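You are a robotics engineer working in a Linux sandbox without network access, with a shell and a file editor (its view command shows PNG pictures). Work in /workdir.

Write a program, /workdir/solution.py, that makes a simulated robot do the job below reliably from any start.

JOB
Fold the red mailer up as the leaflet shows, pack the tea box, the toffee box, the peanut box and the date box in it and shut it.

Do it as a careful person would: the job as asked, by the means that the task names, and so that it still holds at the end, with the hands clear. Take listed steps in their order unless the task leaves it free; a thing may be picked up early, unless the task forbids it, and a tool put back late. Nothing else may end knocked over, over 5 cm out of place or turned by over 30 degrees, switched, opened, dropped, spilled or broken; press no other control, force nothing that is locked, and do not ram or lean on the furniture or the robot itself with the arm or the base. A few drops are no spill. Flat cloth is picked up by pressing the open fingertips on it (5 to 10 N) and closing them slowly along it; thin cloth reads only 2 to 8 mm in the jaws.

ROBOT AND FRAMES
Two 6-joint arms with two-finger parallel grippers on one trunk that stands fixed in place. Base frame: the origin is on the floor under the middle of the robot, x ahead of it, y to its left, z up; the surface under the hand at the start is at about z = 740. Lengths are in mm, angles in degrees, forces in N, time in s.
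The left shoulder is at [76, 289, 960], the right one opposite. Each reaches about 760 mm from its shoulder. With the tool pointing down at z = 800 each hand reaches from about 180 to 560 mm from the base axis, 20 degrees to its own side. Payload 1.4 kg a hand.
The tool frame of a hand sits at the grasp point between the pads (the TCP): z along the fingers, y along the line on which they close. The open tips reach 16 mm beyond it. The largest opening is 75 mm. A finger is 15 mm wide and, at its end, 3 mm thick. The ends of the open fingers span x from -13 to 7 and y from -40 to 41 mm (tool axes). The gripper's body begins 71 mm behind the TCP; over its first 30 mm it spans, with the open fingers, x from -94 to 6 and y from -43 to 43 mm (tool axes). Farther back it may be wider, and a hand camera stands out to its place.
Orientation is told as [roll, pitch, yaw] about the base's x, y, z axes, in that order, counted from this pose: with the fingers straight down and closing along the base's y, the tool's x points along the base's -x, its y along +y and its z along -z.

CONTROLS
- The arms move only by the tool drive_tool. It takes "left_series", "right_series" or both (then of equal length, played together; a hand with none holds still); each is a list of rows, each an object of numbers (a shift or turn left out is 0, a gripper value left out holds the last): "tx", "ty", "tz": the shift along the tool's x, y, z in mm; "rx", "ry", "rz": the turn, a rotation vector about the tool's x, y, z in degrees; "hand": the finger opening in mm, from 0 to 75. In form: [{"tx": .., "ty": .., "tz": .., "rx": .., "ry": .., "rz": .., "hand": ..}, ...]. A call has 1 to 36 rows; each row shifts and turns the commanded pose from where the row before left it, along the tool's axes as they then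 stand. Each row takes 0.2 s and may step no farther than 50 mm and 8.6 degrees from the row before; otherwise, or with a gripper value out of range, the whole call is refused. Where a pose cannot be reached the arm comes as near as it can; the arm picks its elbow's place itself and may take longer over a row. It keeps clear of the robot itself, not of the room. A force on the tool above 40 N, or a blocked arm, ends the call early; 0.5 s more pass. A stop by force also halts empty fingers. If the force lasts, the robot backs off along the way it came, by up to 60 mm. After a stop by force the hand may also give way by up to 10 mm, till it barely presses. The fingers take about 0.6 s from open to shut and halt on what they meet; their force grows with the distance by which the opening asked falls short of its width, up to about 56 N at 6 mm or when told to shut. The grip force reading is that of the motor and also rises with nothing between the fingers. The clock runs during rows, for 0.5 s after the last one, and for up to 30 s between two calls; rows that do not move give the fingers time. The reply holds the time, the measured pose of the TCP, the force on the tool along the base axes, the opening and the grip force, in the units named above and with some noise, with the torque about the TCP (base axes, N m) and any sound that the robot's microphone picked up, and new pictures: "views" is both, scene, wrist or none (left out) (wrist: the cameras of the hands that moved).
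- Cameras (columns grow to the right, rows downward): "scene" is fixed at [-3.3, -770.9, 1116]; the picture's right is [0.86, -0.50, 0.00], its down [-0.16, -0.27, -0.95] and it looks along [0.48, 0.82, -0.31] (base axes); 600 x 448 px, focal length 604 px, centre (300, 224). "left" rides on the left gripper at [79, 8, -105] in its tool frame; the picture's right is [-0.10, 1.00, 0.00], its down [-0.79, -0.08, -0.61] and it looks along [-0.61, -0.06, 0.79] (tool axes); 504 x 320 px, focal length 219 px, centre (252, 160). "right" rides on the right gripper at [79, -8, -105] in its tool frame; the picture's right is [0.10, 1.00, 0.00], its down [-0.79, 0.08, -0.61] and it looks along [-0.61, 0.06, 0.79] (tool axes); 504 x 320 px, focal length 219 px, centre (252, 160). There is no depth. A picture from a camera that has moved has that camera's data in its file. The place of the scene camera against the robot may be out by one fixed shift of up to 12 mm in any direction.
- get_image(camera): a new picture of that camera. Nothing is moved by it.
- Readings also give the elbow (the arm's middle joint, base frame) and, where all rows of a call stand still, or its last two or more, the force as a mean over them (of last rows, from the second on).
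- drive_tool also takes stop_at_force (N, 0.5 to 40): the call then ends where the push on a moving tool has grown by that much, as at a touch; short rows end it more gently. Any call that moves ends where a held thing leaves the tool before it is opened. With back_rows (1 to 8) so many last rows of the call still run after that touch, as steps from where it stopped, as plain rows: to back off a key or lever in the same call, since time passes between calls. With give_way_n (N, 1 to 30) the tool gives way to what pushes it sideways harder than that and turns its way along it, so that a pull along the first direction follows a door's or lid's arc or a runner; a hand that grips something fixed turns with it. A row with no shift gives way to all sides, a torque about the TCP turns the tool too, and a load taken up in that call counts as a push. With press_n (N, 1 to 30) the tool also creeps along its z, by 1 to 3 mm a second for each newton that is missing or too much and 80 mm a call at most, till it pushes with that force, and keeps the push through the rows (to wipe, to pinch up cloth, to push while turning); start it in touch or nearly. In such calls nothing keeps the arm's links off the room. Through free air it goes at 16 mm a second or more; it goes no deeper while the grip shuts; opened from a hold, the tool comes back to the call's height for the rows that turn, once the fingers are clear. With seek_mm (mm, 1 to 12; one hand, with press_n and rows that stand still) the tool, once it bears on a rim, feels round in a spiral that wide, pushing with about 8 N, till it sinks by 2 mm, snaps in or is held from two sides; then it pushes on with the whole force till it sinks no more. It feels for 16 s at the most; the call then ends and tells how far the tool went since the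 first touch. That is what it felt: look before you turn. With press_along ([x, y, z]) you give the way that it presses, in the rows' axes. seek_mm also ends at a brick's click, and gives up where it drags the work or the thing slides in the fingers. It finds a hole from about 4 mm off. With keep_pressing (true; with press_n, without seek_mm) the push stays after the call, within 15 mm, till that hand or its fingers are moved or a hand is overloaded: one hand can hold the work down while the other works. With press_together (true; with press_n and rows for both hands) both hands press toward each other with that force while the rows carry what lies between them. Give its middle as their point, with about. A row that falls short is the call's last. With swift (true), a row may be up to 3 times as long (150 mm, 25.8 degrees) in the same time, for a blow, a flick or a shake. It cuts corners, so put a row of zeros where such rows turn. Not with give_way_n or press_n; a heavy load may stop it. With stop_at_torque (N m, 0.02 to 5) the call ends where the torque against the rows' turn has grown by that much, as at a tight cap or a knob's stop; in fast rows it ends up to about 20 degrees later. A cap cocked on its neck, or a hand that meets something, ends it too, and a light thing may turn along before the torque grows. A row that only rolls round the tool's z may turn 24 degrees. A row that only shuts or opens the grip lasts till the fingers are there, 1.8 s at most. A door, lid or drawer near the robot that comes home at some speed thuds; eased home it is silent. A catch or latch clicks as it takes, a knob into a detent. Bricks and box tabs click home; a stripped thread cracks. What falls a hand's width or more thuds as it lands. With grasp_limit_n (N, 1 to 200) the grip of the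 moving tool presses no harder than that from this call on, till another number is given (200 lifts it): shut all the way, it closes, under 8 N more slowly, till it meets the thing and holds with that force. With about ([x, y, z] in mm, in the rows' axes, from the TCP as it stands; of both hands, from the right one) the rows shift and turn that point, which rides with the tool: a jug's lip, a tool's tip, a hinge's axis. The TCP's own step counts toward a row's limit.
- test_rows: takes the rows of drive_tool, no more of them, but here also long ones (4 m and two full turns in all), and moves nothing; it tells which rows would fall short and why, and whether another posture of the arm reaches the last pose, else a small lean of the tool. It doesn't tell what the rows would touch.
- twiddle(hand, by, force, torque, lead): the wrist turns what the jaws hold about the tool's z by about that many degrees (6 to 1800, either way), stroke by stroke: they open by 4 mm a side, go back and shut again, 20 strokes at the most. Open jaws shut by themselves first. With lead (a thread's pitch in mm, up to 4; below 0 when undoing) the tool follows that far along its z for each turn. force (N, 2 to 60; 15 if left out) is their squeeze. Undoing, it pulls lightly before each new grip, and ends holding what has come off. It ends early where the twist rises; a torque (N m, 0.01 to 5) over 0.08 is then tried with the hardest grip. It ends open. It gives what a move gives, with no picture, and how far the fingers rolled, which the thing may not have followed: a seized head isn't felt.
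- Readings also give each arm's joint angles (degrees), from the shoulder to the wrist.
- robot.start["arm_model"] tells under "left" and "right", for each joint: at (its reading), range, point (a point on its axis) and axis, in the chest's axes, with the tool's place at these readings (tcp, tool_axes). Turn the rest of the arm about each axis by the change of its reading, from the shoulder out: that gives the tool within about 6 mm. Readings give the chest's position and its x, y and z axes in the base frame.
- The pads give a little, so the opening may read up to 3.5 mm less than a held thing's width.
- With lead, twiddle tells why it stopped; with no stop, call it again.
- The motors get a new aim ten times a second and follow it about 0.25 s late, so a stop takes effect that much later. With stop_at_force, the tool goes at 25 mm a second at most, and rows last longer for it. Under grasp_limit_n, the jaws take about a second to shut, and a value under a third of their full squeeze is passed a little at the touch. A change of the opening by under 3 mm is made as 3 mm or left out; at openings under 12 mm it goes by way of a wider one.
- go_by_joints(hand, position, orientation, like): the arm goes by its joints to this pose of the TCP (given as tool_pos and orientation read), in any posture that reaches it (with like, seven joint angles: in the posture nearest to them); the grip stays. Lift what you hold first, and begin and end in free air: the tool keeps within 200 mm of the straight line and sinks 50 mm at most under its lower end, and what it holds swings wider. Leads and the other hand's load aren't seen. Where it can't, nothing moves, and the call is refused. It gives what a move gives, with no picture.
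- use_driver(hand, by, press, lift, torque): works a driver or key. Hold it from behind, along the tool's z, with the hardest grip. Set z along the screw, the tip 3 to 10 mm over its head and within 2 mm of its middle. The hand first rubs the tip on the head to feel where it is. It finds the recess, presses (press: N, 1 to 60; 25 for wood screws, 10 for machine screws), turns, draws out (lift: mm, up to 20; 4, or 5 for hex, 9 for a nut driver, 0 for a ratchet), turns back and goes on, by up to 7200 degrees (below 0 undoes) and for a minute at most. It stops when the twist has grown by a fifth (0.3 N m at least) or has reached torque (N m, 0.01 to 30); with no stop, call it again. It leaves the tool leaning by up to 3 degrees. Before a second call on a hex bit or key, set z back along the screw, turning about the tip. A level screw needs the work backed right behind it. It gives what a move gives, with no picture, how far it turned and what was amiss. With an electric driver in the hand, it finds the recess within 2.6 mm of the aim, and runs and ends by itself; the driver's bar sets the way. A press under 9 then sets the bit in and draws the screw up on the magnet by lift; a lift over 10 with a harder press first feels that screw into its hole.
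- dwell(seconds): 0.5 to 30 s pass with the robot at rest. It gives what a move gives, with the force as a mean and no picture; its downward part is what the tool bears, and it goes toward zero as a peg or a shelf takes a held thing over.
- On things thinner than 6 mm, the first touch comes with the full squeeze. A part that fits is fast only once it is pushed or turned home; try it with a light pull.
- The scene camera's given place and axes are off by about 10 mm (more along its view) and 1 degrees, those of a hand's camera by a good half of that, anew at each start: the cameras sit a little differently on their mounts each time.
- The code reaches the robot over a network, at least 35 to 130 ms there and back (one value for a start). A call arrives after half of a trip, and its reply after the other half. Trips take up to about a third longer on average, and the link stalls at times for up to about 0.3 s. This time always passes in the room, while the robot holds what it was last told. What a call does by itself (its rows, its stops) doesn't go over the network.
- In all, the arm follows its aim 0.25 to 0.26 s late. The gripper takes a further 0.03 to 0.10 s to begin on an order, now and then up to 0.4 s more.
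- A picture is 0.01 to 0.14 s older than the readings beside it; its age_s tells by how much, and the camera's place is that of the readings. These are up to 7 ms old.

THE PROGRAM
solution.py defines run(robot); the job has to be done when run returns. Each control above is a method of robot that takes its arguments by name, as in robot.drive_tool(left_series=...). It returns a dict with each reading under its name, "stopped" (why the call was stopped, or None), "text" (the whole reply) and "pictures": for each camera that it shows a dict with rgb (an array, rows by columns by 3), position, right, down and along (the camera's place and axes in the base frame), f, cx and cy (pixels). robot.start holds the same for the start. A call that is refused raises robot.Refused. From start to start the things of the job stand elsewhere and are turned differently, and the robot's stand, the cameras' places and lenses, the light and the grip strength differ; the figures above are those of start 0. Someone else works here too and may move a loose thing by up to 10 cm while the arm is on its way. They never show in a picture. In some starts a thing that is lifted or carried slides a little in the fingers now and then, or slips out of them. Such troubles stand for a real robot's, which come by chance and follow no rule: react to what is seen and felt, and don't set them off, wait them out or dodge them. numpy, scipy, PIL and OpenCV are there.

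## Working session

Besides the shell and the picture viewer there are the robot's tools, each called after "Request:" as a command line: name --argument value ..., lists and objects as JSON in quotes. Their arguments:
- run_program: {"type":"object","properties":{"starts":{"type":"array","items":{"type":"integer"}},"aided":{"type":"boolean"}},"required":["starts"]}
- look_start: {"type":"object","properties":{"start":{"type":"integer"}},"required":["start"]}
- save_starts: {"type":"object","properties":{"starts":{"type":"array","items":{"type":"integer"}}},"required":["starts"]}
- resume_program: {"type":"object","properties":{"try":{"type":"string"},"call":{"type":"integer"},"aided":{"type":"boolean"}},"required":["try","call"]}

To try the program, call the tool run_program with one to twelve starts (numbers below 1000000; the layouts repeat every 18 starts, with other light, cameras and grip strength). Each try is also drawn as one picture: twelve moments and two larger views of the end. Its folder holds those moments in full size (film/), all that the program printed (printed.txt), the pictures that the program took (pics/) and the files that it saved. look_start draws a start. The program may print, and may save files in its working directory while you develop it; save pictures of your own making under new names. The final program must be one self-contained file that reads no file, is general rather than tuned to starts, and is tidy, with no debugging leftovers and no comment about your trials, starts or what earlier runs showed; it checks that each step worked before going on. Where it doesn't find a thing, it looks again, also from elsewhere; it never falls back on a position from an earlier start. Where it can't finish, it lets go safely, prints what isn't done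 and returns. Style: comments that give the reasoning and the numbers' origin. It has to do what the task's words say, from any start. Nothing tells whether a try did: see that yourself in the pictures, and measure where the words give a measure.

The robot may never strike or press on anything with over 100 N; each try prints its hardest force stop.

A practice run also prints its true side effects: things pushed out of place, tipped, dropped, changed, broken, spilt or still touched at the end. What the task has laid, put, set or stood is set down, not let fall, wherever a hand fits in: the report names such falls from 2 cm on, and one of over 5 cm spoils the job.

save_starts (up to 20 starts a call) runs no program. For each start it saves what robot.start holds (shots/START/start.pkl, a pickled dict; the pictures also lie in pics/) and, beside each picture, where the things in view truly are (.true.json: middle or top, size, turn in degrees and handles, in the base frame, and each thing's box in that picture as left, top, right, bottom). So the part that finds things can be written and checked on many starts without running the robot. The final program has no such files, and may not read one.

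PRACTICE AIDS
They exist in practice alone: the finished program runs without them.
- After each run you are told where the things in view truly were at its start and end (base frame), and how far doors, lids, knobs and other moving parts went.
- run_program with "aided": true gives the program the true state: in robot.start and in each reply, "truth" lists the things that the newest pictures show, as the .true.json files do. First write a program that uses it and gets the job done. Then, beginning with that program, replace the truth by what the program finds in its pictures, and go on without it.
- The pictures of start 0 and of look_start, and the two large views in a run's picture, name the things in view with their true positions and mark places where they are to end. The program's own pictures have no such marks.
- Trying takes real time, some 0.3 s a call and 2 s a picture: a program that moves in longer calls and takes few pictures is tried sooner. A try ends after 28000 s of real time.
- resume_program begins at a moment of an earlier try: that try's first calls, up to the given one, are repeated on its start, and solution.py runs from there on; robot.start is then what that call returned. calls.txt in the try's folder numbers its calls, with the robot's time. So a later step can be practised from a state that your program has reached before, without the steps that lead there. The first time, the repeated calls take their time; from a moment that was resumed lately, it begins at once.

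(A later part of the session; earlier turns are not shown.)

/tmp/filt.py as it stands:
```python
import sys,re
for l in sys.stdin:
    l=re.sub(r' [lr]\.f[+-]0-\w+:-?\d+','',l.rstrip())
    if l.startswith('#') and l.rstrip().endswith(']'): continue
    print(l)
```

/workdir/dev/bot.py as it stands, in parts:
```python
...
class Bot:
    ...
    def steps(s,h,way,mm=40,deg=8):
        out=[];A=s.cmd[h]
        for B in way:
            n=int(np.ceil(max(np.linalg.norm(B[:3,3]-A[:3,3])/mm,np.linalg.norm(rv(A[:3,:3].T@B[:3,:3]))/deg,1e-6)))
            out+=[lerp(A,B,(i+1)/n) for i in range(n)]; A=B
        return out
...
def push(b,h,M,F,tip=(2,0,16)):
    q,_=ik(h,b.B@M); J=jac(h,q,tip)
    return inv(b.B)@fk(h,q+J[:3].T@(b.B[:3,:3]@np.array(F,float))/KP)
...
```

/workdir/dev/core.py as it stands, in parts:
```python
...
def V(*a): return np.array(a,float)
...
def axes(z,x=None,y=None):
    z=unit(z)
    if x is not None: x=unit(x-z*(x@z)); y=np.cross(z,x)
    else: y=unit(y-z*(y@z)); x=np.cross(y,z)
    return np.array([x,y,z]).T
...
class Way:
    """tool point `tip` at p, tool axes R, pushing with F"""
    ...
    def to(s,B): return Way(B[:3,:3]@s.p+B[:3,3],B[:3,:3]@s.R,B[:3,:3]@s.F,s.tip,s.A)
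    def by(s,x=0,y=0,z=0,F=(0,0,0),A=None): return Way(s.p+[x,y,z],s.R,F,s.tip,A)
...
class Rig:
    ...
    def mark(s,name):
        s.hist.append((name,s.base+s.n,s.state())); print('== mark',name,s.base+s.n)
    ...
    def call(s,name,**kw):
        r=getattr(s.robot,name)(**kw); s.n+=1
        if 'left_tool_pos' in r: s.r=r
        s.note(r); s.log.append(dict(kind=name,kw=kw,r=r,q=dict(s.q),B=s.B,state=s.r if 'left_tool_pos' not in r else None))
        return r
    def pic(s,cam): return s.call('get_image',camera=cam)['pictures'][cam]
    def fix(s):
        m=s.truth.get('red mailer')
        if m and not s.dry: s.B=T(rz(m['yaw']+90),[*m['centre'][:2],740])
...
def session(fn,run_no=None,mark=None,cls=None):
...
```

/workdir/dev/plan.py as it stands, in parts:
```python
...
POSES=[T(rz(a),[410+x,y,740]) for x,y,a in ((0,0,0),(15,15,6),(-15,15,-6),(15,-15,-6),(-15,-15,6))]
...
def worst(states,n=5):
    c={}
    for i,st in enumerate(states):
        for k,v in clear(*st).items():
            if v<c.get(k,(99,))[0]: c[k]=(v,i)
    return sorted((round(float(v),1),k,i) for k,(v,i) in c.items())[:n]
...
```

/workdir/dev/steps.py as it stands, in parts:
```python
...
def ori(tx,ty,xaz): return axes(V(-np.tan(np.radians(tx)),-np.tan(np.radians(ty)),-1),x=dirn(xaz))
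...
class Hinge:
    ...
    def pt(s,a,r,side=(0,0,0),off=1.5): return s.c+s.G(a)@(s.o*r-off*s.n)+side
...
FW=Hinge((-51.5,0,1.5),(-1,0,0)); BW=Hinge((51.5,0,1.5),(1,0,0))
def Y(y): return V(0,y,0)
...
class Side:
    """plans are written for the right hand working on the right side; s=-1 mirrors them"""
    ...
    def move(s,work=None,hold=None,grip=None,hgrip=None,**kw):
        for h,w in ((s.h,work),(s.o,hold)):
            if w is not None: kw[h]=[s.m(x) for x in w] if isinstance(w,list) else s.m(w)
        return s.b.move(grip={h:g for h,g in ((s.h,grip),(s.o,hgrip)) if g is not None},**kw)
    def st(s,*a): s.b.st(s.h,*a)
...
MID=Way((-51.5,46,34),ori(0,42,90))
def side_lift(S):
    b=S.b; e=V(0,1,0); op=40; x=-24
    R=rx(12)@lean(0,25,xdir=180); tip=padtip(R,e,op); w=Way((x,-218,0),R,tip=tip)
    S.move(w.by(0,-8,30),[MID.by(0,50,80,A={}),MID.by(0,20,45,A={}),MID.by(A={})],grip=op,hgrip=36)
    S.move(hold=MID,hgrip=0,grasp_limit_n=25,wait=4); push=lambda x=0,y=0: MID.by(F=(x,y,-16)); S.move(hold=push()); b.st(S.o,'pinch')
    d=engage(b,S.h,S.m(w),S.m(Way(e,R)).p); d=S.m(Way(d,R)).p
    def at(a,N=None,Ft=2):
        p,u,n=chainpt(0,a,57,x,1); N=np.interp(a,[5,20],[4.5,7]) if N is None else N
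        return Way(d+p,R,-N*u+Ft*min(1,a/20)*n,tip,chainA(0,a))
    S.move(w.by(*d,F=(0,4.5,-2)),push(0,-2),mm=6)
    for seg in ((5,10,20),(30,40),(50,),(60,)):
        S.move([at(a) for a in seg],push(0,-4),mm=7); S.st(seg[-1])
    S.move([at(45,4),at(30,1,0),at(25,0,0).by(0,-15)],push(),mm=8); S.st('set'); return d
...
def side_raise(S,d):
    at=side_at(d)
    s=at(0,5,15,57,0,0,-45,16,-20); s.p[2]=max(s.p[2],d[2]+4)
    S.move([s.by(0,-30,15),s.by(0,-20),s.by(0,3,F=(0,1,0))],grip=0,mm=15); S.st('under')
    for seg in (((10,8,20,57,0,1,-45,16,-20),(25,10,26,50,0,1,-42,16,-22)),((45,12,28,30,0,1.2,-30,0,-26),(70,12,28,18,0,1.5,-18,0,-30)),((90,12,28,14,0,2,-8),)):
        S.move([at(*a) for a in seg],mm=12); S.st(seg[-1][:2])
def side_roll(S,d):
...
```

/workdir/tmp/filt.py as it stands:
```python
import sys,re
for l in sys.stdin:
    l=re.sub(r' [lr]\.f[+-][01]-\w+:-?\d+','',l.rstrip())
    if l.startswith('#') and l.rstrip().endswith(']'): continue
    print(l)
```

```bash
cd /workdir && cat > solution.py <<'E'
import sys; sys.path.insert(0,'/workdir/dev')
from steps import *
def f(b):
    S=Side(b,'left')
    if b.dry: b.A.update(LOW=90,LWT=83,LIW=97)
    S.move(Way((-40,-190,120),ori(-20,-20,-150)))
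    S.move(hold=MID); S.move(hgrip=30,wait=2); S.move(hold=[MID.by(0,30,45,A={}),MID.by(0,130,80,A={})]); b.fix(); b.mark('left')
    S=Side(b,'right')
    d=side_lift(S); b.mark('lifted'); side_raise(S,d); b.mark('raised'); side_roll(S,d)
    if b.dry: b.A.update(ROW=90,RWT=83,RIW=97)
    S.move(Way((-40,-190,120),ori(-20,-20,-150)))
    S.move(hold=MID); S.move(hgrip=30,wait=2); S.move(hold=[MID.by(0,30,45,A={}),MID.by(0,130,80,A={})]); b.fix(); b.st('left','done'); b.pic('scene'); b.mark('tray')
run=session(f,41,'side')
E
sed -i 's/MID.by(0,50,80,A={}),MID.by(0,20,45,A={})/MID.by(0,60,80,A={}),MID.by(0,25,42,A={})/' dev/steps.py
./dry | python3 tmp/filt.py | tail -40
```

```text
# {} [-51.5  46.   34. ] l.f+2-LIW:4 l.f+2-LWT:5
# {} [ -24. -226.    8.] l.f+2-LIW:4 l.f+2-LWT:5
# {'ROW': 0, 'RWT': 2.5, 'RIW': 2.5} [ -24.  -218.     5.8] l.f+2-LIW:4 l.f+2-LWT:5
# {'ROW': 0, 'RWT': 5.0, 'RIW': 5.0} [ -24.  -217.4   11. ] l.f+2-LIW:4 l.f+2-LWT:5
# {'ROW': 0, 'RWT': 10.0, 'RIW': 10.0} [ -24.  -214.9   21.2] l.f+2-LIW:4 l.f+2-LWT:5
# {'ROW': 0, 'RWT': 15.0, 'RIW': 15.0} [ -24.  -210.7   30.9] l.f+2-LIW:4 l.f+2-LWT:5
# {'ROW': 0, 'RWT': 20.0, 'RIW': 20.0} [ -24.  -205.    39.7] l.f+2-LIW:4 l.f+2-LWT:5
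# {'ROW': 0, 'RWT': 25.0, 'RIW': 25.0} [ -24.  -197.9   47.4] l.f+2-LIW:4 l.f+2-LWT:5
# {'ROW': 0, 'RWT': 30.0, 'RIW': 30.0} [ -24.  -189.6   53.7] l.f+2-LIW:4 l.f+2-LWT:5
# {'ROW': 0, 'RWT': 22.5, 'RIW': 22.5} [ -24.  -201.6   43.7] l.f+2-LIW:4 l.f+2-LWT:5
# {'ROW': 0, 'RWT': 15.0, 'RIW': 15.0} [ -24.  -210.7   30.9] l.f+2-LIW:4 l.f+2-LWT:5
# {'ROW': 10, 'RWT': 8, 'RIW': 20} [  -4.  -195.3   36.4] l.f+2-LIW:4 l.f+2-LWT:5
# {'ROW': 25, 'RWT': 10, 'RIW': 26} [  -3.4 -170.3   62.3] l.f+2-LIW:4 l.f+2-LWT:5
# {'ROW': 45, 'RWT': 12, 'RIW': 28} [  -8.  -145.2   80. ] l.f+2-LIW:4 l.f+2-LWT:5
# {'ROW': 70, 'RWT': 12, 'RIW': 28} [  -8.  -111.3   83.4] l.f+2-LIW:4 l.f+2-LWT:5
# {'ROW': 90, 'RWT': 12, 'RIW': 28} [ -8.  -84.8  81.5] l.f+2-LIW:4 l.f+2-LWT:5
# {'ROW': 91, 'RWT': 16, 'RIW': 30} [ -8.  -81.7  80.4] l.f+2-LIW:4 l.f+2-LWT:5
# {'ROW': 90, 'RWT': 30, 'RIW': 35} [ -8. -71.  80.] l.f+2-LIW:4 l.f+2-LWT:5
# {'ROW': 90, 'RWT': 50, 'RIW': 38} [ -8.  -66.2  70.2] l.f+2-LIW:4 l.f+2-LWT:5
# {'ROW': 90, 'RWT': 70, 'RIW': 40} [ -8.  -65.4  59.8] l.f+2-LIW:4 l.f+2-LWT:5
# {'ROW': 90, 'RWT': 90, 'RIW': 40} [ -8.  -68.1  50.4] l.f+2-LIW:4 l.f+2-LWT:5
# {'ROW': 90, 'RWT': 100, 'RIW': 47} [ -8.  -70.4  41. ] l.f+2-LIW:4 l.f+2-LWT:5
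# {'ROW': 90, 'RWT': 97, 'RIW': 60} [ -8.  -70.2  29.7] l.f+2-LIW:4 l.f+2-LWT:5
# {'ROW': 90, 'RWT': 96, 'RIW': 65} [ -8.  -69.2  19.3] l.f+2-LIW:4 l.f+2-LWT:5 r.f-2-RWT:4
# {'ROW': 90, 'RWT': 96, 'RIW': 65} [ -8.  -70.5  23.1] l.f+2-LIW:4 l.f+2-LWT:5 r.f-2-ROW:4
# {'ROW': 90, 'RWT': 70, 'RIW': 110} [ -8.  -84.5  22.9] l.f+2-LIW:4 l.f+2-LWT:5
# {'ROW': 90, 'RWT': 70, 'RIW': 110} [ -8.  -84.5  22.9] l.f+2-LIW:4 l.f+2-LWT:5
# {'ROW': 90, 'RWT': 70, 'RIW': 110} [ -8.  -84.5  22.9] l.f+2-LIW:4 l.f+2-LWT:5
# {'ROW': 90, 'RWT': 70, 'RIW': 110} [ -8.  -84.5  22.9] l.f+2-LIW:4 l.f+2-LWT:5 ARMS body-j5m:22
# {'ROW': 90, 'RWT': 90, 'RIW': 90} [ -8.  -84.   20.6] l.f+2-LIW:4 l.f+2-LWT:5
# {} [-43.  -92.5  82.9] l.f+2-LIW:4 l.f+2-LWT:5
dry time 59
```

```bash
cd /workdir && python3 - <<'E'
s=open('solution.py').read()
s=s.replace("    S=Side(b,'right')\n","    S=Side(b,'right'); MID.p[1:]=36,36\n")
open('solution.py','w').write(s)
E
./dry | python3 tmp/filt.py | tail -8
```

```text
# {'ROW': 90, 'RWT': 96, 'RIW': 65} [ -8.  -69.2  19.3] r.f-2-RWT:4
# {'ROW': 90, 'RWT': 96, 'RIW': 65} [ -8.  -70.5  23.1] r.f-2-ROW:4
# {'ROW': 90, 'RWT': 70, 'RIW': 110} [ -8.  -84.5  22.9] ARMS body-j5m:14
dry time 59
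```

Request:
resume_program --try "041_start17" --call 130 --aided true

```text
start 17: the program ran to its end; ended at 345 s after 40 calls; force stops 0; side effects: none; picture: runs/042_start17/film.png
truly, at the start (base frame, mm): red mailer middle [432.0, 25.0, 741.0], turned -90.0 degrees; tea box middle [442.0, 459.0, 749.0], turned -10.0 degrees; red mailer inside top [436.0, 25.0, 743.0], turned -90.0 degrees; toffee box middle [561.0, 333.0, 749.0], turned 17.0 degrees; peanut box middle [483.0, -364.0, 749.0], turned -113.0 degrees; date box middle [665.0, -302.0, 749.0], turned 169.0 degrees; red mailer left front ear middle [352.0, 137.0, 741.0], turned to -0.0 degrees (shut 90.0, open 0.0); red mailer front wall middle [351.0, 25.0, 741.0], turned to 0.0 degrees (shut 90.0, open 0.0); red mailer left outer wall middle [433.0, 149.0, 741.0], turned to -0.0 degrees (shut 90.0, open 0.0); red mailer left wall top middle [433.0, 182.0, 741.0], turned to -0.0 degrees (shut 90.0, open 0.0); red mailer left inner wall middle [433.0, 215.0, 741.0], turned to -0.0 degrees (shut 90.0, open 0.0); red mailer left back ear middle [513.0, 137.0, 741.0], turned to 0.0 degrees (shut 90.0, open 0.0); red mailer right front ear middle [351.0, -88.0, 741.0], turned to -0.0 degrees (shut 90.0, open 0.0); red mailer back wall middle [514.0, 24.0, 741.0], turned to -0.0 degrees (shut 90.0, open 0.0); red mailer right outer wall middle [432.0, -99.0, 741.0], turned to -0.0 degrees (shut 90.0, open 0.0); red mailer left lid wing middle [595.0, 128.0, 741.0], turned to 0.0 degrees (shut 90.0, open 0.0)
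truly, at the end (base frame, mm): red mailer middle [415.0, 8.0, 741.0], turned -89.0 degrees; tea box middle [442.0, 459.0, 749.0], turned -10.0 degrees; toffee box middle [561.0, 333.0, 749.0], turned 17.0 degrees; peanut box middle [483.0, -364.0, 749.0], turned -113.0 degrees; date box middle [665.0, -302.0, 749.0], turned 169.0 degrees; red mailer left wall top middle [414.0, 98.0, 803.0], turned to 82.5 degrees (shut 90.0, open 0.0); red mailer left lid wing middle [465.0, 113.0, 852.0], turned to 1.4 degrees (shut 90.0, open 0.0); red mailer right wall top middle [417.0, -83.0, 803.0], turned to 86.6 degrees (shut 90.0, open 0.0); red mailer right lid wing middle [469.0, -96.0, 853.0], turned to 1.3 degrees (shut 90.0, open 0.0); red mailer left front ear middle [385.0, 97.0, 771.0], turned to 89.5 degrees (shut 90.0, open 0.0); red mailer left outer wall middle [414.0, 101.0, 772.0], turned to 89.6 degrees (shut 90.0, open 0.0); red mailer left inner wall middle [414.0, 94.0, 774.0], turned to 96.8 degrees (shut 90.0, open 0.0); red mailer right outer wall middle [417.0, -86.0, 772.0], turned to 89.5 degrees (shut 90.0, open 0.0); red mailer right inner wall middle [417.0, -79.0, 773.0], turned to 92.7 degrees (shut 90.0, open 0.0); red mailer right back ear middle [446.0, -82.0, 771.0], turned to 89.4 degrees (shut 90.0, open 0.0); red mailer front wall middle [364.0, 7.0, 772.0], turned to 90.0 degrees (shut 90.0, open 0.0)
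truly, parts that move: red mailer left front ear turns from 90 (shut) to 0 (open) degrees: -0 at the start, -0 to 90.2 on the way, 89.5 at the end; red mailer front wall turns from 90 (shut) to 0 (open) degrees: 0 at the start, 0 to 90.1 on the way, 90 at the end; red mailer left outer wall turns from 90 (shut) to 0 (open) degrees: -0 at the start, -0 to 90.5 on the way, 89.6 at the end; red mailer left wall top turns from 90 (shut) to 0 (open) degrees: -0 at the start, -0 to 91.3 on the way, 82.5 at the end; red mailer left inner wall turns from 90 (shut) to 0 (open) degrees: -0 at the start, -0 to 111.3 on the way, 96.8 at the end; red mailer left back ear turns from 90 (shut) to 0 (open) degrees: 0 at the start, 0 to 90.5 on the way, 89.4 at the end; red mailer right front ear turns from 90 (shut) to 0 (open) degrees: -0 at the start, -0 to 90.6 on the way, 89.4 at the end; red mailer back wall turns from 90 (shut) to 0 (open) degrees: -0 at the start, -0 to 89.3 on the way, 89.3 at the end
```

```bash
cd /workdir && ./o | cut -c1-150
```

```text
== mark left 134
137 pinch l [-54.3  37.7  32.8] F [ -0.1   1.1 -12.9] op3 [416, 8, 742] -89.0  BW=88 FW=90 LBE=89 LFE=89 LIW=97 LLW=1 LOW=90 LWT=82 RBE=80 RFE=91 RLW=
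138 touch r [ -25.  -227.2   -1.5] F [ 2.2  1.  -5.7] op40 [416, 8, 742] -89.0  
139 slide r [ -25.5 -223.3   -1.1] F [ 0.6  4.1 -5.1] op40 [416, 8, 742] -89.0  
141 20 r [ -24.6 -214.6   21.6] F [ 1.1  6.6 -3. ] op40 [416, 8, 741] -89.0  RIW=8 ROW=2
142 40 r [ -24.6 -207.4   38.4] F [ 0.5  6.2 -3.9] op40 [416, 8, 742] -89.0  RIW=15
143 50 r [ -25.1 -199.7   45.7] F [ 0.1  5.3 -3.9] op40 [416, 8, 742] -89.0  RIW=22 ROW=-0
144 60 r [ -25.1 -193.7   50.7] F [-0.4  4.8 -3.7] op40 [416, 8, 742] -89.0  RIW=28
145 set r [ -24.9 -233.1   24.8] F [ 0.1 -0.1 -0.2] op40 [416, 8, 742] -89.0  RIW=10
== mark lifted 145
146 under r [  -4.9 -207.9    7.7] F [ 1.3  2.5 -1.4] op0 [416, 8, 742] -89.0  RIW=12
147 (25, 10) r [  -3.2 -177.4   61.9] F [ 0.3  2.1 -0.6] op0 [416, 8, 742] -89.0  RIW=22 ROW=19
148 (70, 12) r [  -5.4 -115.9   85.8] F [ 0.5  2.  -2.2] op0 [416, 8, 742] -89.0  RBE=87 RIW=17 ROW=64
149 (90, 12) r [ -7.9 -87.6  80.5] F [-0.4  0.8 -0.4] op0 [416, 8, 742] -89.0  RBE=89 RIW=14 ROW=87
== mark raised 149
150 open r [ -8.7 -86.2  78.1] F [-0.1  1.  -1. ] op46 [416, 8, 742] -89.0  ROW=90
151 (90, 30, 35, 22) r [ -9.8 -80.6  76.7] F [-0.2  2.9 -1.6] op46 [416, 8, 742] -89.0  RBE=90 RIW=18 RWT=0
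152 (90, 50, 38, 22) r [-10.  -75.3  69.7] F [ 0.8  3.1 -4.6] op46 [416, 8, 741] -89.0  RIW=21 RWT=0
153 (90, 70, 40, 22) r [ -9.4 -74.2  59.2] F [ 0.5  1.6 -4.6] op46 [416, 8, 741] -89.0  RIW=17 RWT=0
154 (90, 90, 40, 22) r [ -8.2 -69.   49.7] F [-0.4 -0.5 -3.5] op46 [416, 8, 741] -89.0  RIW=25 RWT=0
155 (90, 100, 47, 26) r [ -7.7 -72.2  40.9] F [ 0.1 -1.4 -4. ] op40 [416, 8, 741] -89.0  RIW=47 RWT=0
156 (90, 97, 60, 36) r [ -9.4 -71.6  26.7] F [-1.  -1.9 -0.7] op33 [416, 8, 741] -89.0  RFE=90 RIW=60 RWT=0
157 (90, 96, 65, 46) r [ -9.4 -70.1  18.5] F [-0.9 -2.  -0.7] op33 [416, 8, 741] -89.0  RIW=61 ROW=90 RWT=0
== mark rolled 157
158 ease r [ -7.9 -72.   22.7] F [-0.1 -2.7  1.1] op33 [416, 8, 742] -89.0  RIW=63 RWT=0
159 shut r [ -8.7 -82.7  24.7] F [-0.8 -1.6  2.9] op9 [416, 8, 742] -89.0 1 RIW=110 ROW=90 RWT=0
== mark shut 159
160 9 r [ -9.8 -83.6  21.7] F [-2.4 -1.6  0.6] op11 [417, 8, 741] -88.0  BW=90 RIW=107 RWT=0
   ! None {'heard': 'click'}
161 13 r [ -9.9 -84.9  21. ] F [-2.  -1.  -0.4] op13 [417, 8, 741] -88.0  RIW=98 RWT=0
162 17 r [-10.3 -85.9  20.6] F [-2.5 -0.6  0.9] op16 [417, 8, 741] -88.0  RIW=91 RWT=0
163 light r [-10.2 -86.4  20.3] F [-1.  -0.4 -3. ] op18 [417, 8, 741] -88.0  RIW=91 RWT=0
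164 opened r [-10.  -84.5  18.3] F [-0.2 -1.   1.2] op30 [417, 8, 742] -88.0  RIW=92 ROW=90 RWT=0
165 off r [-42.8 -97.7  82.2] F [-0.4 -0.1  0.8] op30 [416, 8, 742] -89.0  RIW=93 RWT=0
169 done l [-49.2 165.7 119.5] F [ 0.1 -0.5 -1. ] op30 [415, 8, 741] -89.0  BW=89
== mark tray 170
== mark end 170
```

```bash
cd /workdir && python3 - <<'E'
import json,glob
for n in (17,0,5):
    seen={}
    for f in glob.glob(f'shots/{n}/pics/*.true.json'):
        J=json.load(open(f))
        for t in J['things']: seen[t['name']]=t
    print([k for k in J if k!='things'])
    for k in ('red mailer inside','tea box','red mailer','red mailer lid','red mailer tuck flap'):
        if k in seen and (n==17 or k in('red mailer inside','tea box')): print(seen[k])
print({k:v for k,v in J.items() if k!='things'})
E
```

```text
['time_s']
{'name': 'red mailer inside', 'top': [436.0, 25.0, 743.0], 'size': [142.0, 76.0], 'yaw': -90.0}
{'name': 'tea box', 'centre': [442.0, 459.0, 749.0], 'size': [60.0, 36.0, 18.0], 'yaw': -10.0, 'tilt': 0, 'foot_top_z': [740.0, 758.0], 'box': [416, 96, 460, 131]}
{'name': 'red mailer', 'centre': [432.0, 25.0, 741.0], 'size': [186.0, 103.0, 3.0], 'yaw': -90.0, 'tilt': 0, 'foot_top_z': [740.0, 743.0], 'box': [148, 98, 255, 153]}
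['time_s']
{'name': 'red mailer inside', 'top': [438.0, -34.0, 743.0], 'size': [142.0, 76.0], 'yaw': -116.0}
{'name': 'tea box', 'centre': [622.0, 195.0, 749.0], 'size': [60.0, 36.0, 18.0], 'yaw': 154.0, 'tilt': 0, 'foot_top_z': [740.0, 758.0], 'box': [306, 191, 333, 218]}
['time_s']
{'name': 'red mailer inside', 'top': [437.0, -164.0, 743.0], 'size': [142.0, 76.0], 'yaw': -78.0}
{'name': 'tea box', 'centre': [563.0, 102.0, 749.0], 'size': [60.0, 36.0, 18.0], 'yaw': -119.0, 'tilt': 0, 'foot_top_z': [740.0, 758.0], 'box': [294, 197, 324, 220]}
{'time_s': 0.0}
```

View /workdir/tmp/leaf.png

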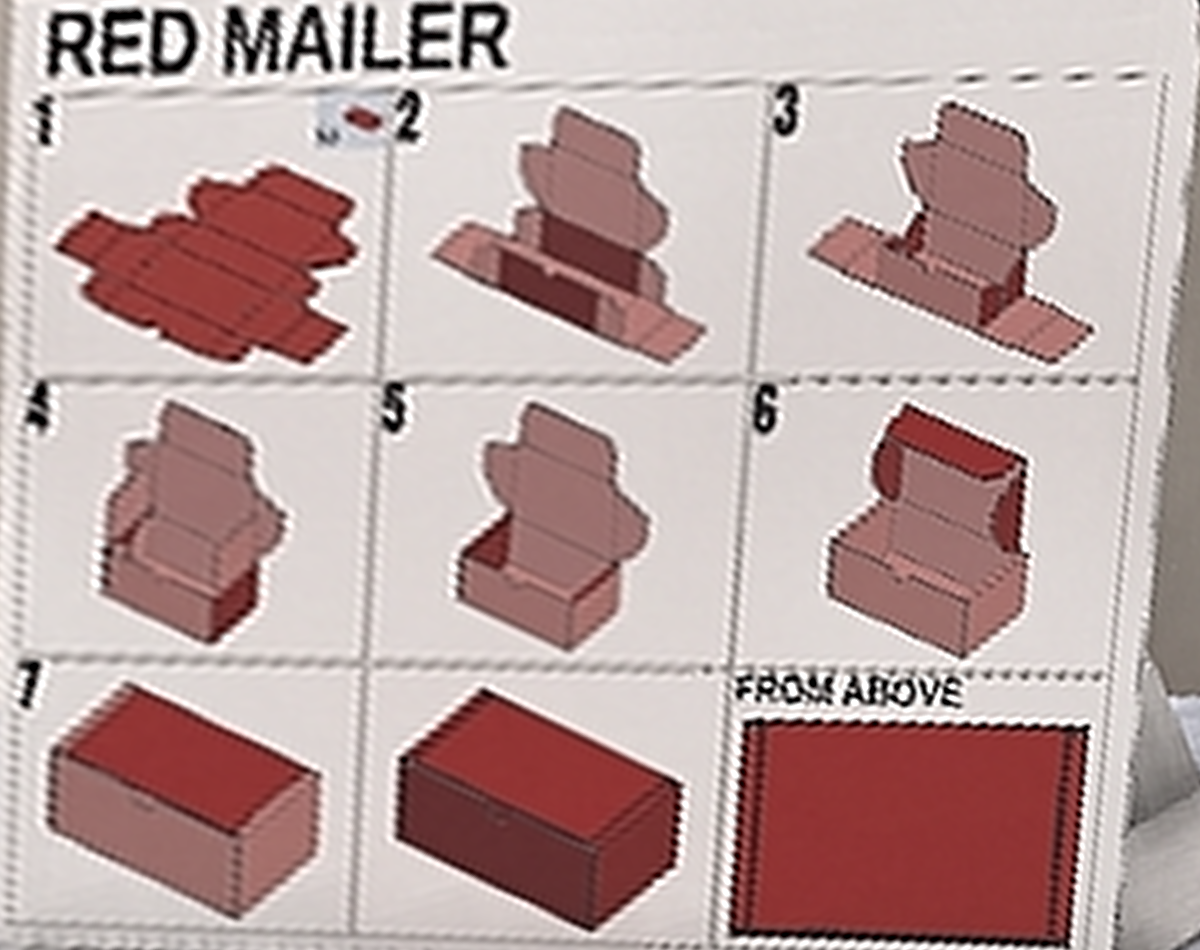

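```bash
cd /workdir && cat >> dev/steps.py <<'E'
LIDH=Hinge((51.5,0,62.4),Z,V(-1,0,0))
def pinch_front(S,H=None,**kw):
    H=H or MID
    S.move(hold=[H.by(0,60,80,A={}),H.by(0,25,42,A={}),H.by(A={})],hgrip=36,**kw)
    S.move(hold=H,hgrip=0,grasp_limit_n=25,wait=4); push=lambda x=0,y=0: H.by(F=(x,y,-16)); S.move(hold=push()); S.b.st(S.o,'pinch'); return push
def unpinch(S,H=None):
    H=H or MID
    S.move(hold=H); S.move(hgrip=30,wait=2); S.move(hold=[H.by(0,30,45,A={}),H.by(0,130,80,A={})]); S.b.fix()
def tuck_at(t,el=30,y=-52,r=30,M=0,lam=0):
    G=Hinge(LIDH.pt(lam,99.6,off=0),Z,V(-1,0,0))
    R=G.G(t+lam)@axes(V(0,np.cos(np.radians(el)),-np.sin(np.radians(el))),x=-Z)
    return Way(G.pt(t+lam,r,Y(y),0),R,(M,0,0),A={'TF':t,'LID':lam})
def tuck_crease(S):
    b=S.b; s=tuck_at(0)
    S.move([s.by(0,-90,30,A={}),s.by(0,-45,25),s],grip=40); S.move(s,grip=0,grasp_limit_n=35,wait=4); S.st('gripped','TF','LID')
    for t in (30,60,90,110,125): S.move([tuck_at(a,M=2) for a in (t-10,t)],deg=5); S.st(t,'TF','LID')
    b.call('dwell',seconds=2)
    w=tuck_at(68); S.move([tuck_at(105,M=1),tuck_at(85),w]); S.st('back','TF','LID'); S.move(grip=36,wait=2)
    S.move([w.by(-25,-50,10),w.by(-25,-110,10,A={})]); S.st('free','TF','LID')
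def wing_at(g,op,F=0,el=15,w=38,z=112,off=2.5,up=1):
    W=Hinge((51.5,-82,z),Y(-1),V(-1,0,0)); R=axes(V(0,np.cos(np.radians(el)),-np.sin(np.radians(el))),x=up*Z)
    return Way(W.pt(g,w,off=off),R,W.F(g,0,F),(2,-np.sign(R[0,1])*(op/2+(2.5 if g<80 else 0)),16),{'RLW':max(g,0)})
def wing_crease(S):
    b=S.b; s=wing_at(0,0,off=20); K=S.P+'LW'
    S.move([s.by(0,-60,10,A={}),s],grip=0); S.st('behind')
    for g in (0,25,50): S.move(wing_at(g,0,2.5),mm=8); S.st(g,K)
    S.move(wing_at(70,62,2.5),grip=62,wait=3); S.st('open',K)
    for g,op in ((90,62),(110,60),(130,52),(145,42)): S.move(wing_at(g,op,2.5),grip=op,mm=6,grasp_limit_n=15); S.st(g,K)
    S.move(wing_at(172,8),grip=0,wait=10,mm=3); S.st('shut',K)
    S.move(wing_at(130,50),grip=50,mm=5); S.st('opened',K)
    w=wing_at(80,62); S.move([wing_at(110,62),wing_at(95,62),w,w.by(0,-50,A={})],grip=62,mm=8); S.st('free',K)
def shut_at(lam,t,tilt,op,F=(0,0,0),rear=None,y=-10):
    R=ry(-tilt)@ori(0,-20,-90); sy=-np.sign(R[0,1])
    if rear: return Way(LIDH.pt(lam,rear,Y(y)),R,F,(7,-sy*op/2,16),{'LID':lam,'TF':t})
    G=Hinge(LIDH.pt(lam,99.6,off=0),Z,V(-1,0,0))
    return Way(G.pt(lam+t,30,Y(y)),R,F,(7,sy*op/2,16),{'LID':lam,'TF':t})
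def shut(S):
    b=S.b; K=('LID','TF')
    s=shut_at(0,66,-20,64); S.move([s.by(0,-110,40,A={}),s.by(0,0,30,A={}),s],grip=64); S.st('on',*K)
    for a in ((5,85,-20,64,(0,0,-3)),(8,102,-22,60,(1,0,-4)),(10,115,-25,50,(1,0,-4))): S.move(shut_at(*a),grip=a[3],mm=6,grasp_limit_n=20); S.st(a[:2],*K)
    S.move(shut_at(10,120,-25,34,(0,0,-2)),grip=34,wait=3); S.st('astride',*K); b.pic('scene')
    unpinch(S,LOW); b.mark('astride')
    for lam in (20,30,40,50,58,64,70): S.move(shut_at(lam,120,lam*5/6-33,34,(-np.interp(lam,[10,50],[1.5,0]),0,-3.5)),mm=6); S.st(lam,*K)
    b.pic('scene')
    S.move(shut_at(70,108,25,60,(0,0,-4),64),grip=60,wait=3); S.st('let',*K)
    for lam,F in ((78,4),(85,5),(90,8),(90,14)): S.move(shut_at(lam,90+(90-lam)*.6,25,60,(0,0,-F),64),mm=4); S.st(lam,*K)
    w=shut_at(90,90,25,60,rear=64); S.move([w,w.by(z=10)],mm=4); S.st('up',*K); S.move([w.by(z=50),w.by(0,-120,70)]); S.st('off',*K); b.pic('scene')
LOW=Way((-51.5,42,42),ori(0,55,90))
E
cat > solution.py <<'E'
import sys; sys.path.insert(0,'/workdir/dev')
from steps import *
def f(b):
    if b.dry: b.A.update(LOW=90,LWT=83,LIW=97,ROW=90,RWT=87,RIW=93)
    S=Side(b,'right'); pinch_front(S,LOW); tuck_crease(S); b.mark('tuck')
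    wing_crease(S); S.move(Way((0,-220,140),ori(-15,-40,150))); unpinch(S,LOW); b.mark('rwing')
    if b.dry: b.A['RLW']=98
    S=Side(b,'left'); S.move(Way((0,-220,140),ori(-15,-40,180)),Way((0,220,140),ori(-15,40,180))); pinch_front(S,LOW); wing_crease(S); b.mark('lwing')
    if b.dry: b.A['LLW']=98
    S.move(Way((0,-200,180),ori(-15,-40,180)))
    shut(S); b.mark('shut')
run=session(f,42,'tray')
E
./dry | python3 tmp/filt.py | tail -60
```

```text
# {} [-51.5  42.   42. ] l.f+2-LWT:2 l.f+2-LIW:2
# {} [  51.5 -142.   222. ] l.f+2-LWT:2 l.f+2-LIW:2
# {'TF': 0, 'LID': 0} [ 51.5 -52.  192. ] l.f+2-LWT:2 l.f+2-LIW:2
# {'TF': 0, 'LID': 0} [ 51.5 -52.  192. ] l.f+2-LWT:2 l.f+2-LIW:2
# {'TF': 20, 'LID': 0} [ 41.2 -52.  190.2] l.f+2-LWT:2 l.f+2-LIW:2
# {'TF': 30, 'LID': 0} [ 36.5 -52.  188. ] l.f+2-LWT:2 l.f+2-LIW:2
# {'TF': 50, 'LID': 0} [ 28.5 -52.  181.3] l.f+2-LWT:2 l.f+2-LIW:2
# {'TF': 60, 'LID': 0} [ 25.5 -52.  177. ] l.f+2-LWT:2 l.f+2-LIW:2
Exception reach right [ 22.  -52.  167.2] [ 24.1  29.9 153.  -88.2  53.2 -82. ] 0 ['f:5', 'tuck_crease:190', 'move:85', 'move:85', 'joints:76']
dry time 14
```

```bash
cd /workdir && python3 - <<'E'
s=open('dev/steps.py').read()
s=s.replace("for t in (30,60,90,110,125):","for t in (25,50,70):").replace("w=tuck_at(68); S.move([tuck_at(105,M=1),tuck_at(85),w])","w=tuck_at(32); S.move([tuck_at(50,M=1),w])")
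s=s.replace("S.move([w.by(-25,-50,10),w.by(-25,-110,10,A={})])","S.move([w.by(-12,-50,20),w.by(-12,-110,20,A={})])")
s=s.replace("s=shut_at(0,66,-20,64); S.move([s.by(0,-110,40,A={}),s.by(0,0,30,A={}),s],grip=64)","s=shut_at(0,30,-15,64); S.move([s.by(20,-110,40,A={}),s.by(20,0,30,A={}),s],grip=64)")
s=s.replace("for a in ((5,85,-20,64,(0,0,-3)),(8,102,-22,60,(1,0,-4)),(10,115,-25,50,(1,0,-4))):","for a in ((4,45,-15,64,(-1,0,-2)),(6,65,-17,64,(0,0,-6)),(6,85,-20,64,(0,0,-6)),(8,102,-22,60,(1,0,-6)),(10,115,-25,50,(1.5,0,-6))):")
s=s.replace("LOW=Way((-51.5,42,42),ori(0,55,90))","LOW=Way((-51.5,36,36),ori(0,42,90))")
open('dev/steps.py','w').write(s)
E
./dry | python3 tmp/filt.py | tail -60
```

```text
Exception reach right [  35.6 -166.5  186.1] [  -2.5    9.5  134.4    0.1   20.7 -122.1] 0 ['f:6', 'wing_crease:199', 'move:85', 'move:87', 'joints:76']
dry time 21
```

```bash
cd /workdir && sed -i 's/def wing_at(g,op,F=0,el=15,w=38,z=112,off=2.5,up=1)/def wing_at(g,op,F=0,el=15,w=38,z=112,off=2.5,up=-1)/' dev/steps.py && ./dry | python3 tmp/filt.py | tail -60
```

```text
Exception reach left [ 57.8 120.  228.7] [ 16.6  63.1  13.5 111.7  64.  -71.4] 49.102176318298234 ['f:11', 'shut:213', 'move:85', 'move:85', 'joints:76']
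dry time 85
```

```bash
cd /workdir && cat > tmp/s5.py <<'E'
import sys; sys.path.insert(0,'/workdir/dev')
from plan import *
from steps import *
A0=dict(FW=90,BW=90,RFE=90,RBE=90,LFE=90,LBE=90,LOW=90,LWT=85,LIW=95,ROW=90,RWT=85,RIW=95,RLW=95,LLW=95)
def at(lam,t,tilt,op,F=(0,0,0),y=-10,side=20):
    R=ry(-tilt)@ori(0,-side,-90); sy=-np.sign(R[0,1])
    G=Hinge(LIDH.pt(lam,99.6,off=0),Z,V(-1,0,0))
    return Way(G.pt(lam+t,30,Y(y)),R,F,(7,sy*op/2,16),{'LID':lam,'TF':t})
for side,y in ((20,-10),(35,-10),(45,-35),(55,-45)):
    print(side)
    for a in ((0,30,-15,64),(6,85,-20,64,(0,0,-6)),(10,120,-25,34),(40,120,0,34),(70,120,25,34)):
        w=at(*a,y=y,side=side); print('  ',ik('right',w.to(POSES[0]).M)[0].round(),worst([({**A0,**w.A},{'right':(w,a[3])},{'right':['TF','LID']})],3))
E
python3 tmp/s5.py
```

```text
20
   [ 31.  68.  14. 101.  65. -57.] [(-297.5, 'r.j4', 0), (13.4, 'r.f+0-TF', 0), (30.2, 'r.f+0-LID', 0)]
   [ 31.  71.  14. 102.  63. -57.] [(-252.2, 'r.j4', 0), (15.2, 'r.f+0-TF', 0), (29.7, 'r.f-1-LID', 0)]
   [ 31.  73.  14. 104.  60. -57.] [(-254.6, 'r.j4', 0), (13.1, 'r.f-0-LID', 0), (13.7, 'r.f+1-TF', 0)]
   [ 39.  37.  81.  50.  75. -49.] [(10.5, 'r.f-0-LID', 0), (11.9, 'r.f+1-TF', 0), (48.7, 'r.f-0-BW', 0)]
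   [ 48.  25. 116.   8.  94. -47.] [(9.3, 'r.f+0-FW', 0), (10.1, 'r.f+1-TF', 0), (10.7, 'r.f-0-LID', 0)]
35
   [ 26.  67.  14.  95.  53. -58.] [(-201.0, 'r.j3', 0), (13.7, 'r.f+0-TF', 0), (30.2, 'r.f+0-LID', 0)]
   [ 27.  67.  20.  92.  50. -57.] [(-148.8, 'r.j3', 0), (15.7, 'r.f+0-TF', 0), (29.7, 'r.f-1-LID', 0)]
   [ 27.  67.  27.  91.  48. -57.] [(-143.7, 'r.j4', 0), (13.7, 'r.f+1-TF', 0), (13.9, 'r.f-0-LID', 0)]
   [ 34.  29.  96.  34.  61. -51.] [(11.5, 'r.f-0-LID', 0), (11.9, 'r.f+1-TF', 0), (36.7, 'r.f+0-FW', 0)]
   [ 42.  20. 128.  -9.  79. -52.] [(8.6, 'r.f+0-FW', 0), (10.1, 'r.f+1-TF', 0), (10.7, 'r.f-0-LID', 0)]
45
   [ 20.  55.  40.  79.  43. -61.] [(-124.7, 'r.j3', 0), (12.2, 'r.f+1-TF', 0), (30.2, 'r.f+0-LID', 0)]
   [ 21.  51.  55.  72.  42. -60.] [(-69.7, 'r.j3', 0), (14.2, 'r.f+0-TF', 0), (29.7, 'r.f-1-LID', 0)]
   [ 21.  52.  57.  73.  40. -59.] [(-62.5, 'r.j3', 0), (12.1, 'r.f-0-LID', 0), (13.7, 'r.f+1-TF', 0)]
   [ 27.  25. 107.  25.  51. -55.] [(10.5, 'r.f-0-LID', 0), (11.9, 'r.f+1-TF', 0), (16.5, 'r.f+1-RLW', 0)]
   [ 34.  17. 137. -20.  65. -56.] [(8.0, 'r.f+0-FW', 0), (10.1, 'r.f+1-TF', 0), (10.7, 'r.f-0-LID', 0)]
55
   [ 16.  47.  58.  66.  34. -61.] [(-62.0, 'r.j3', 0), (9.3, 'r.f+1-TF', 0), (30.2, 'r.f+0-LID', 0)]
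   [ 17.  45.  69.  61.  33. -60.] [(12.0, 'r.j4', 0), (14.7, 'r.f+1-TF', 0), (23.9, 'r.f+0-RLW', 0)]
   [ 17.  46.  71.  61.  31. -59.] [(9.2, 'r.f-1-RLW', 0), (9.2, 'r.j4', 0), (11.2, 'r.f+1-TF', 0)]
   [ 21.  23. 114.  15.  40. -56.] [(9.4, 'r.f-1-RLW', 0), (9.9, 'r.f+1-TF', 0), (10.9, 'r.f-0-LID', 0)]
   [ 27.  19. 142. -30.  52. -58.] [(7.4, 'r.f+0-FW', 0), (8.8, 'r.f+1-TF', 0), (8.8, 'r.f-1-RLW', 0)]
```

```bash
cd /workdir && python3 - <<'E'
s=open('dev/steps.py').read()
i=s.index('def shut_at')
s=s[:i]+'''def shut_at(lam,t,tilt,op,F=(0,0,0),rear=None,y=-20):
    R=ry(-tilt)@ori(0,-42,-90); sy=-np.sign(R[0,1])
    if rear: return Way(LIDH.pt(lam,rear,Y(y)),R,F,(7,-sy*op/2,16),{'LID':lam,'TF':t})
    G=Hinge(LIDH.pt(lam,99.6,off=0),Z,V(-1,0,0))
    return Way(G.pt(lam+t,30,Y(y)),R,F,(7,sy*op/2,16),{'LID':lam,'TF':t})
def shut(S):
    b=S.b; K=('LID','TF')
    s=shut_at(0,30,4,56); S.move([s.by(0,-110,20,A={}),s.by(14,-70,12,A={}),s.by(14,0,8,A={}),s],grip=56); S.st('on',*K)
    for a in ((4,45,2,56,(-1,0,-2)),(6,65,0,56,(0,0,-6)),(6,85,0,56,(0,0,-6)),(8,102,0,56,(1,0,-6)),(10,120,0,56,(1.5,0,-6))): S.move(shut_at(*a),grip=a[3],mm=6,grasp_limit_n=20); S.st(a[:2],*K)
    S.move(shut_at(14,95,0,56,(-.5,0,-2.5)),mm=6); S.st('eased',*K); b.pic('scene')
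    unpinch(S,LOW); b.mark('astride')
    for lam in (22,30,38,45): S.move(shut_at(lam,95,0,56,(np.interp(lam,[15,45],[-.5,.8]),0,-3)),mm=6); S.st(lam,*K)
    for lam in (45,52,58,64,70): S.move(shut_at(lam,122,lam-45,38,(0,0,-3.5)),grip=38,mm=5); S.st(lam,*K)
    b.pic('scene')
    S.move(shut_at(70,108,25,60,(0,0,-4),57),grip=60,wait=3); S.st('let',*K)
    for lam,F in ((78,4),(85,5),(90,8),(90,14)): S.move(shut_at(lam,90+(90-lam)*.6,25,60,(0,0,-F),57),mm=4); S.st(lam,*K)
    w=shut_at(90,90,25,60,rear=57); S.move([w,w.by(z=10)],mm=4); S.st('up',*K); S.move([w.by(z=50),w.by(0,-120,70)]); S.st('off',*K); b.pic('scene')
LOW=Way((-51.5,36,36),ori(0,42,90))
'''
open('dev/steps.py','w').write(s)
E
./dry | python3 tmp/filt.py | tail -60
```

```text
# {'LID': 6, 'TF': 65} [ 13.2  20.  172.6] r.body-TF:0 r.body-RLW:5
# {'LID': 6, 'TF': 85} [ 11.1  20.  162.4] r.body-TF:-3 r.body-RLW:5
# {'LID': 8, 'TF': 102} [  8.9  20.  152.2] r.body-TF:-3 r.body-RLW:2
# {'LID': 10, 'TF': 120} [ 10.3  20.  142.4] r.body-TF:2 r.body-RLW:0
# {'LID': 14, 'TF': 95} [ -1.4  20.  150.7] r.body-TF:-14 r.body-RLW:-4
dry time 130
```

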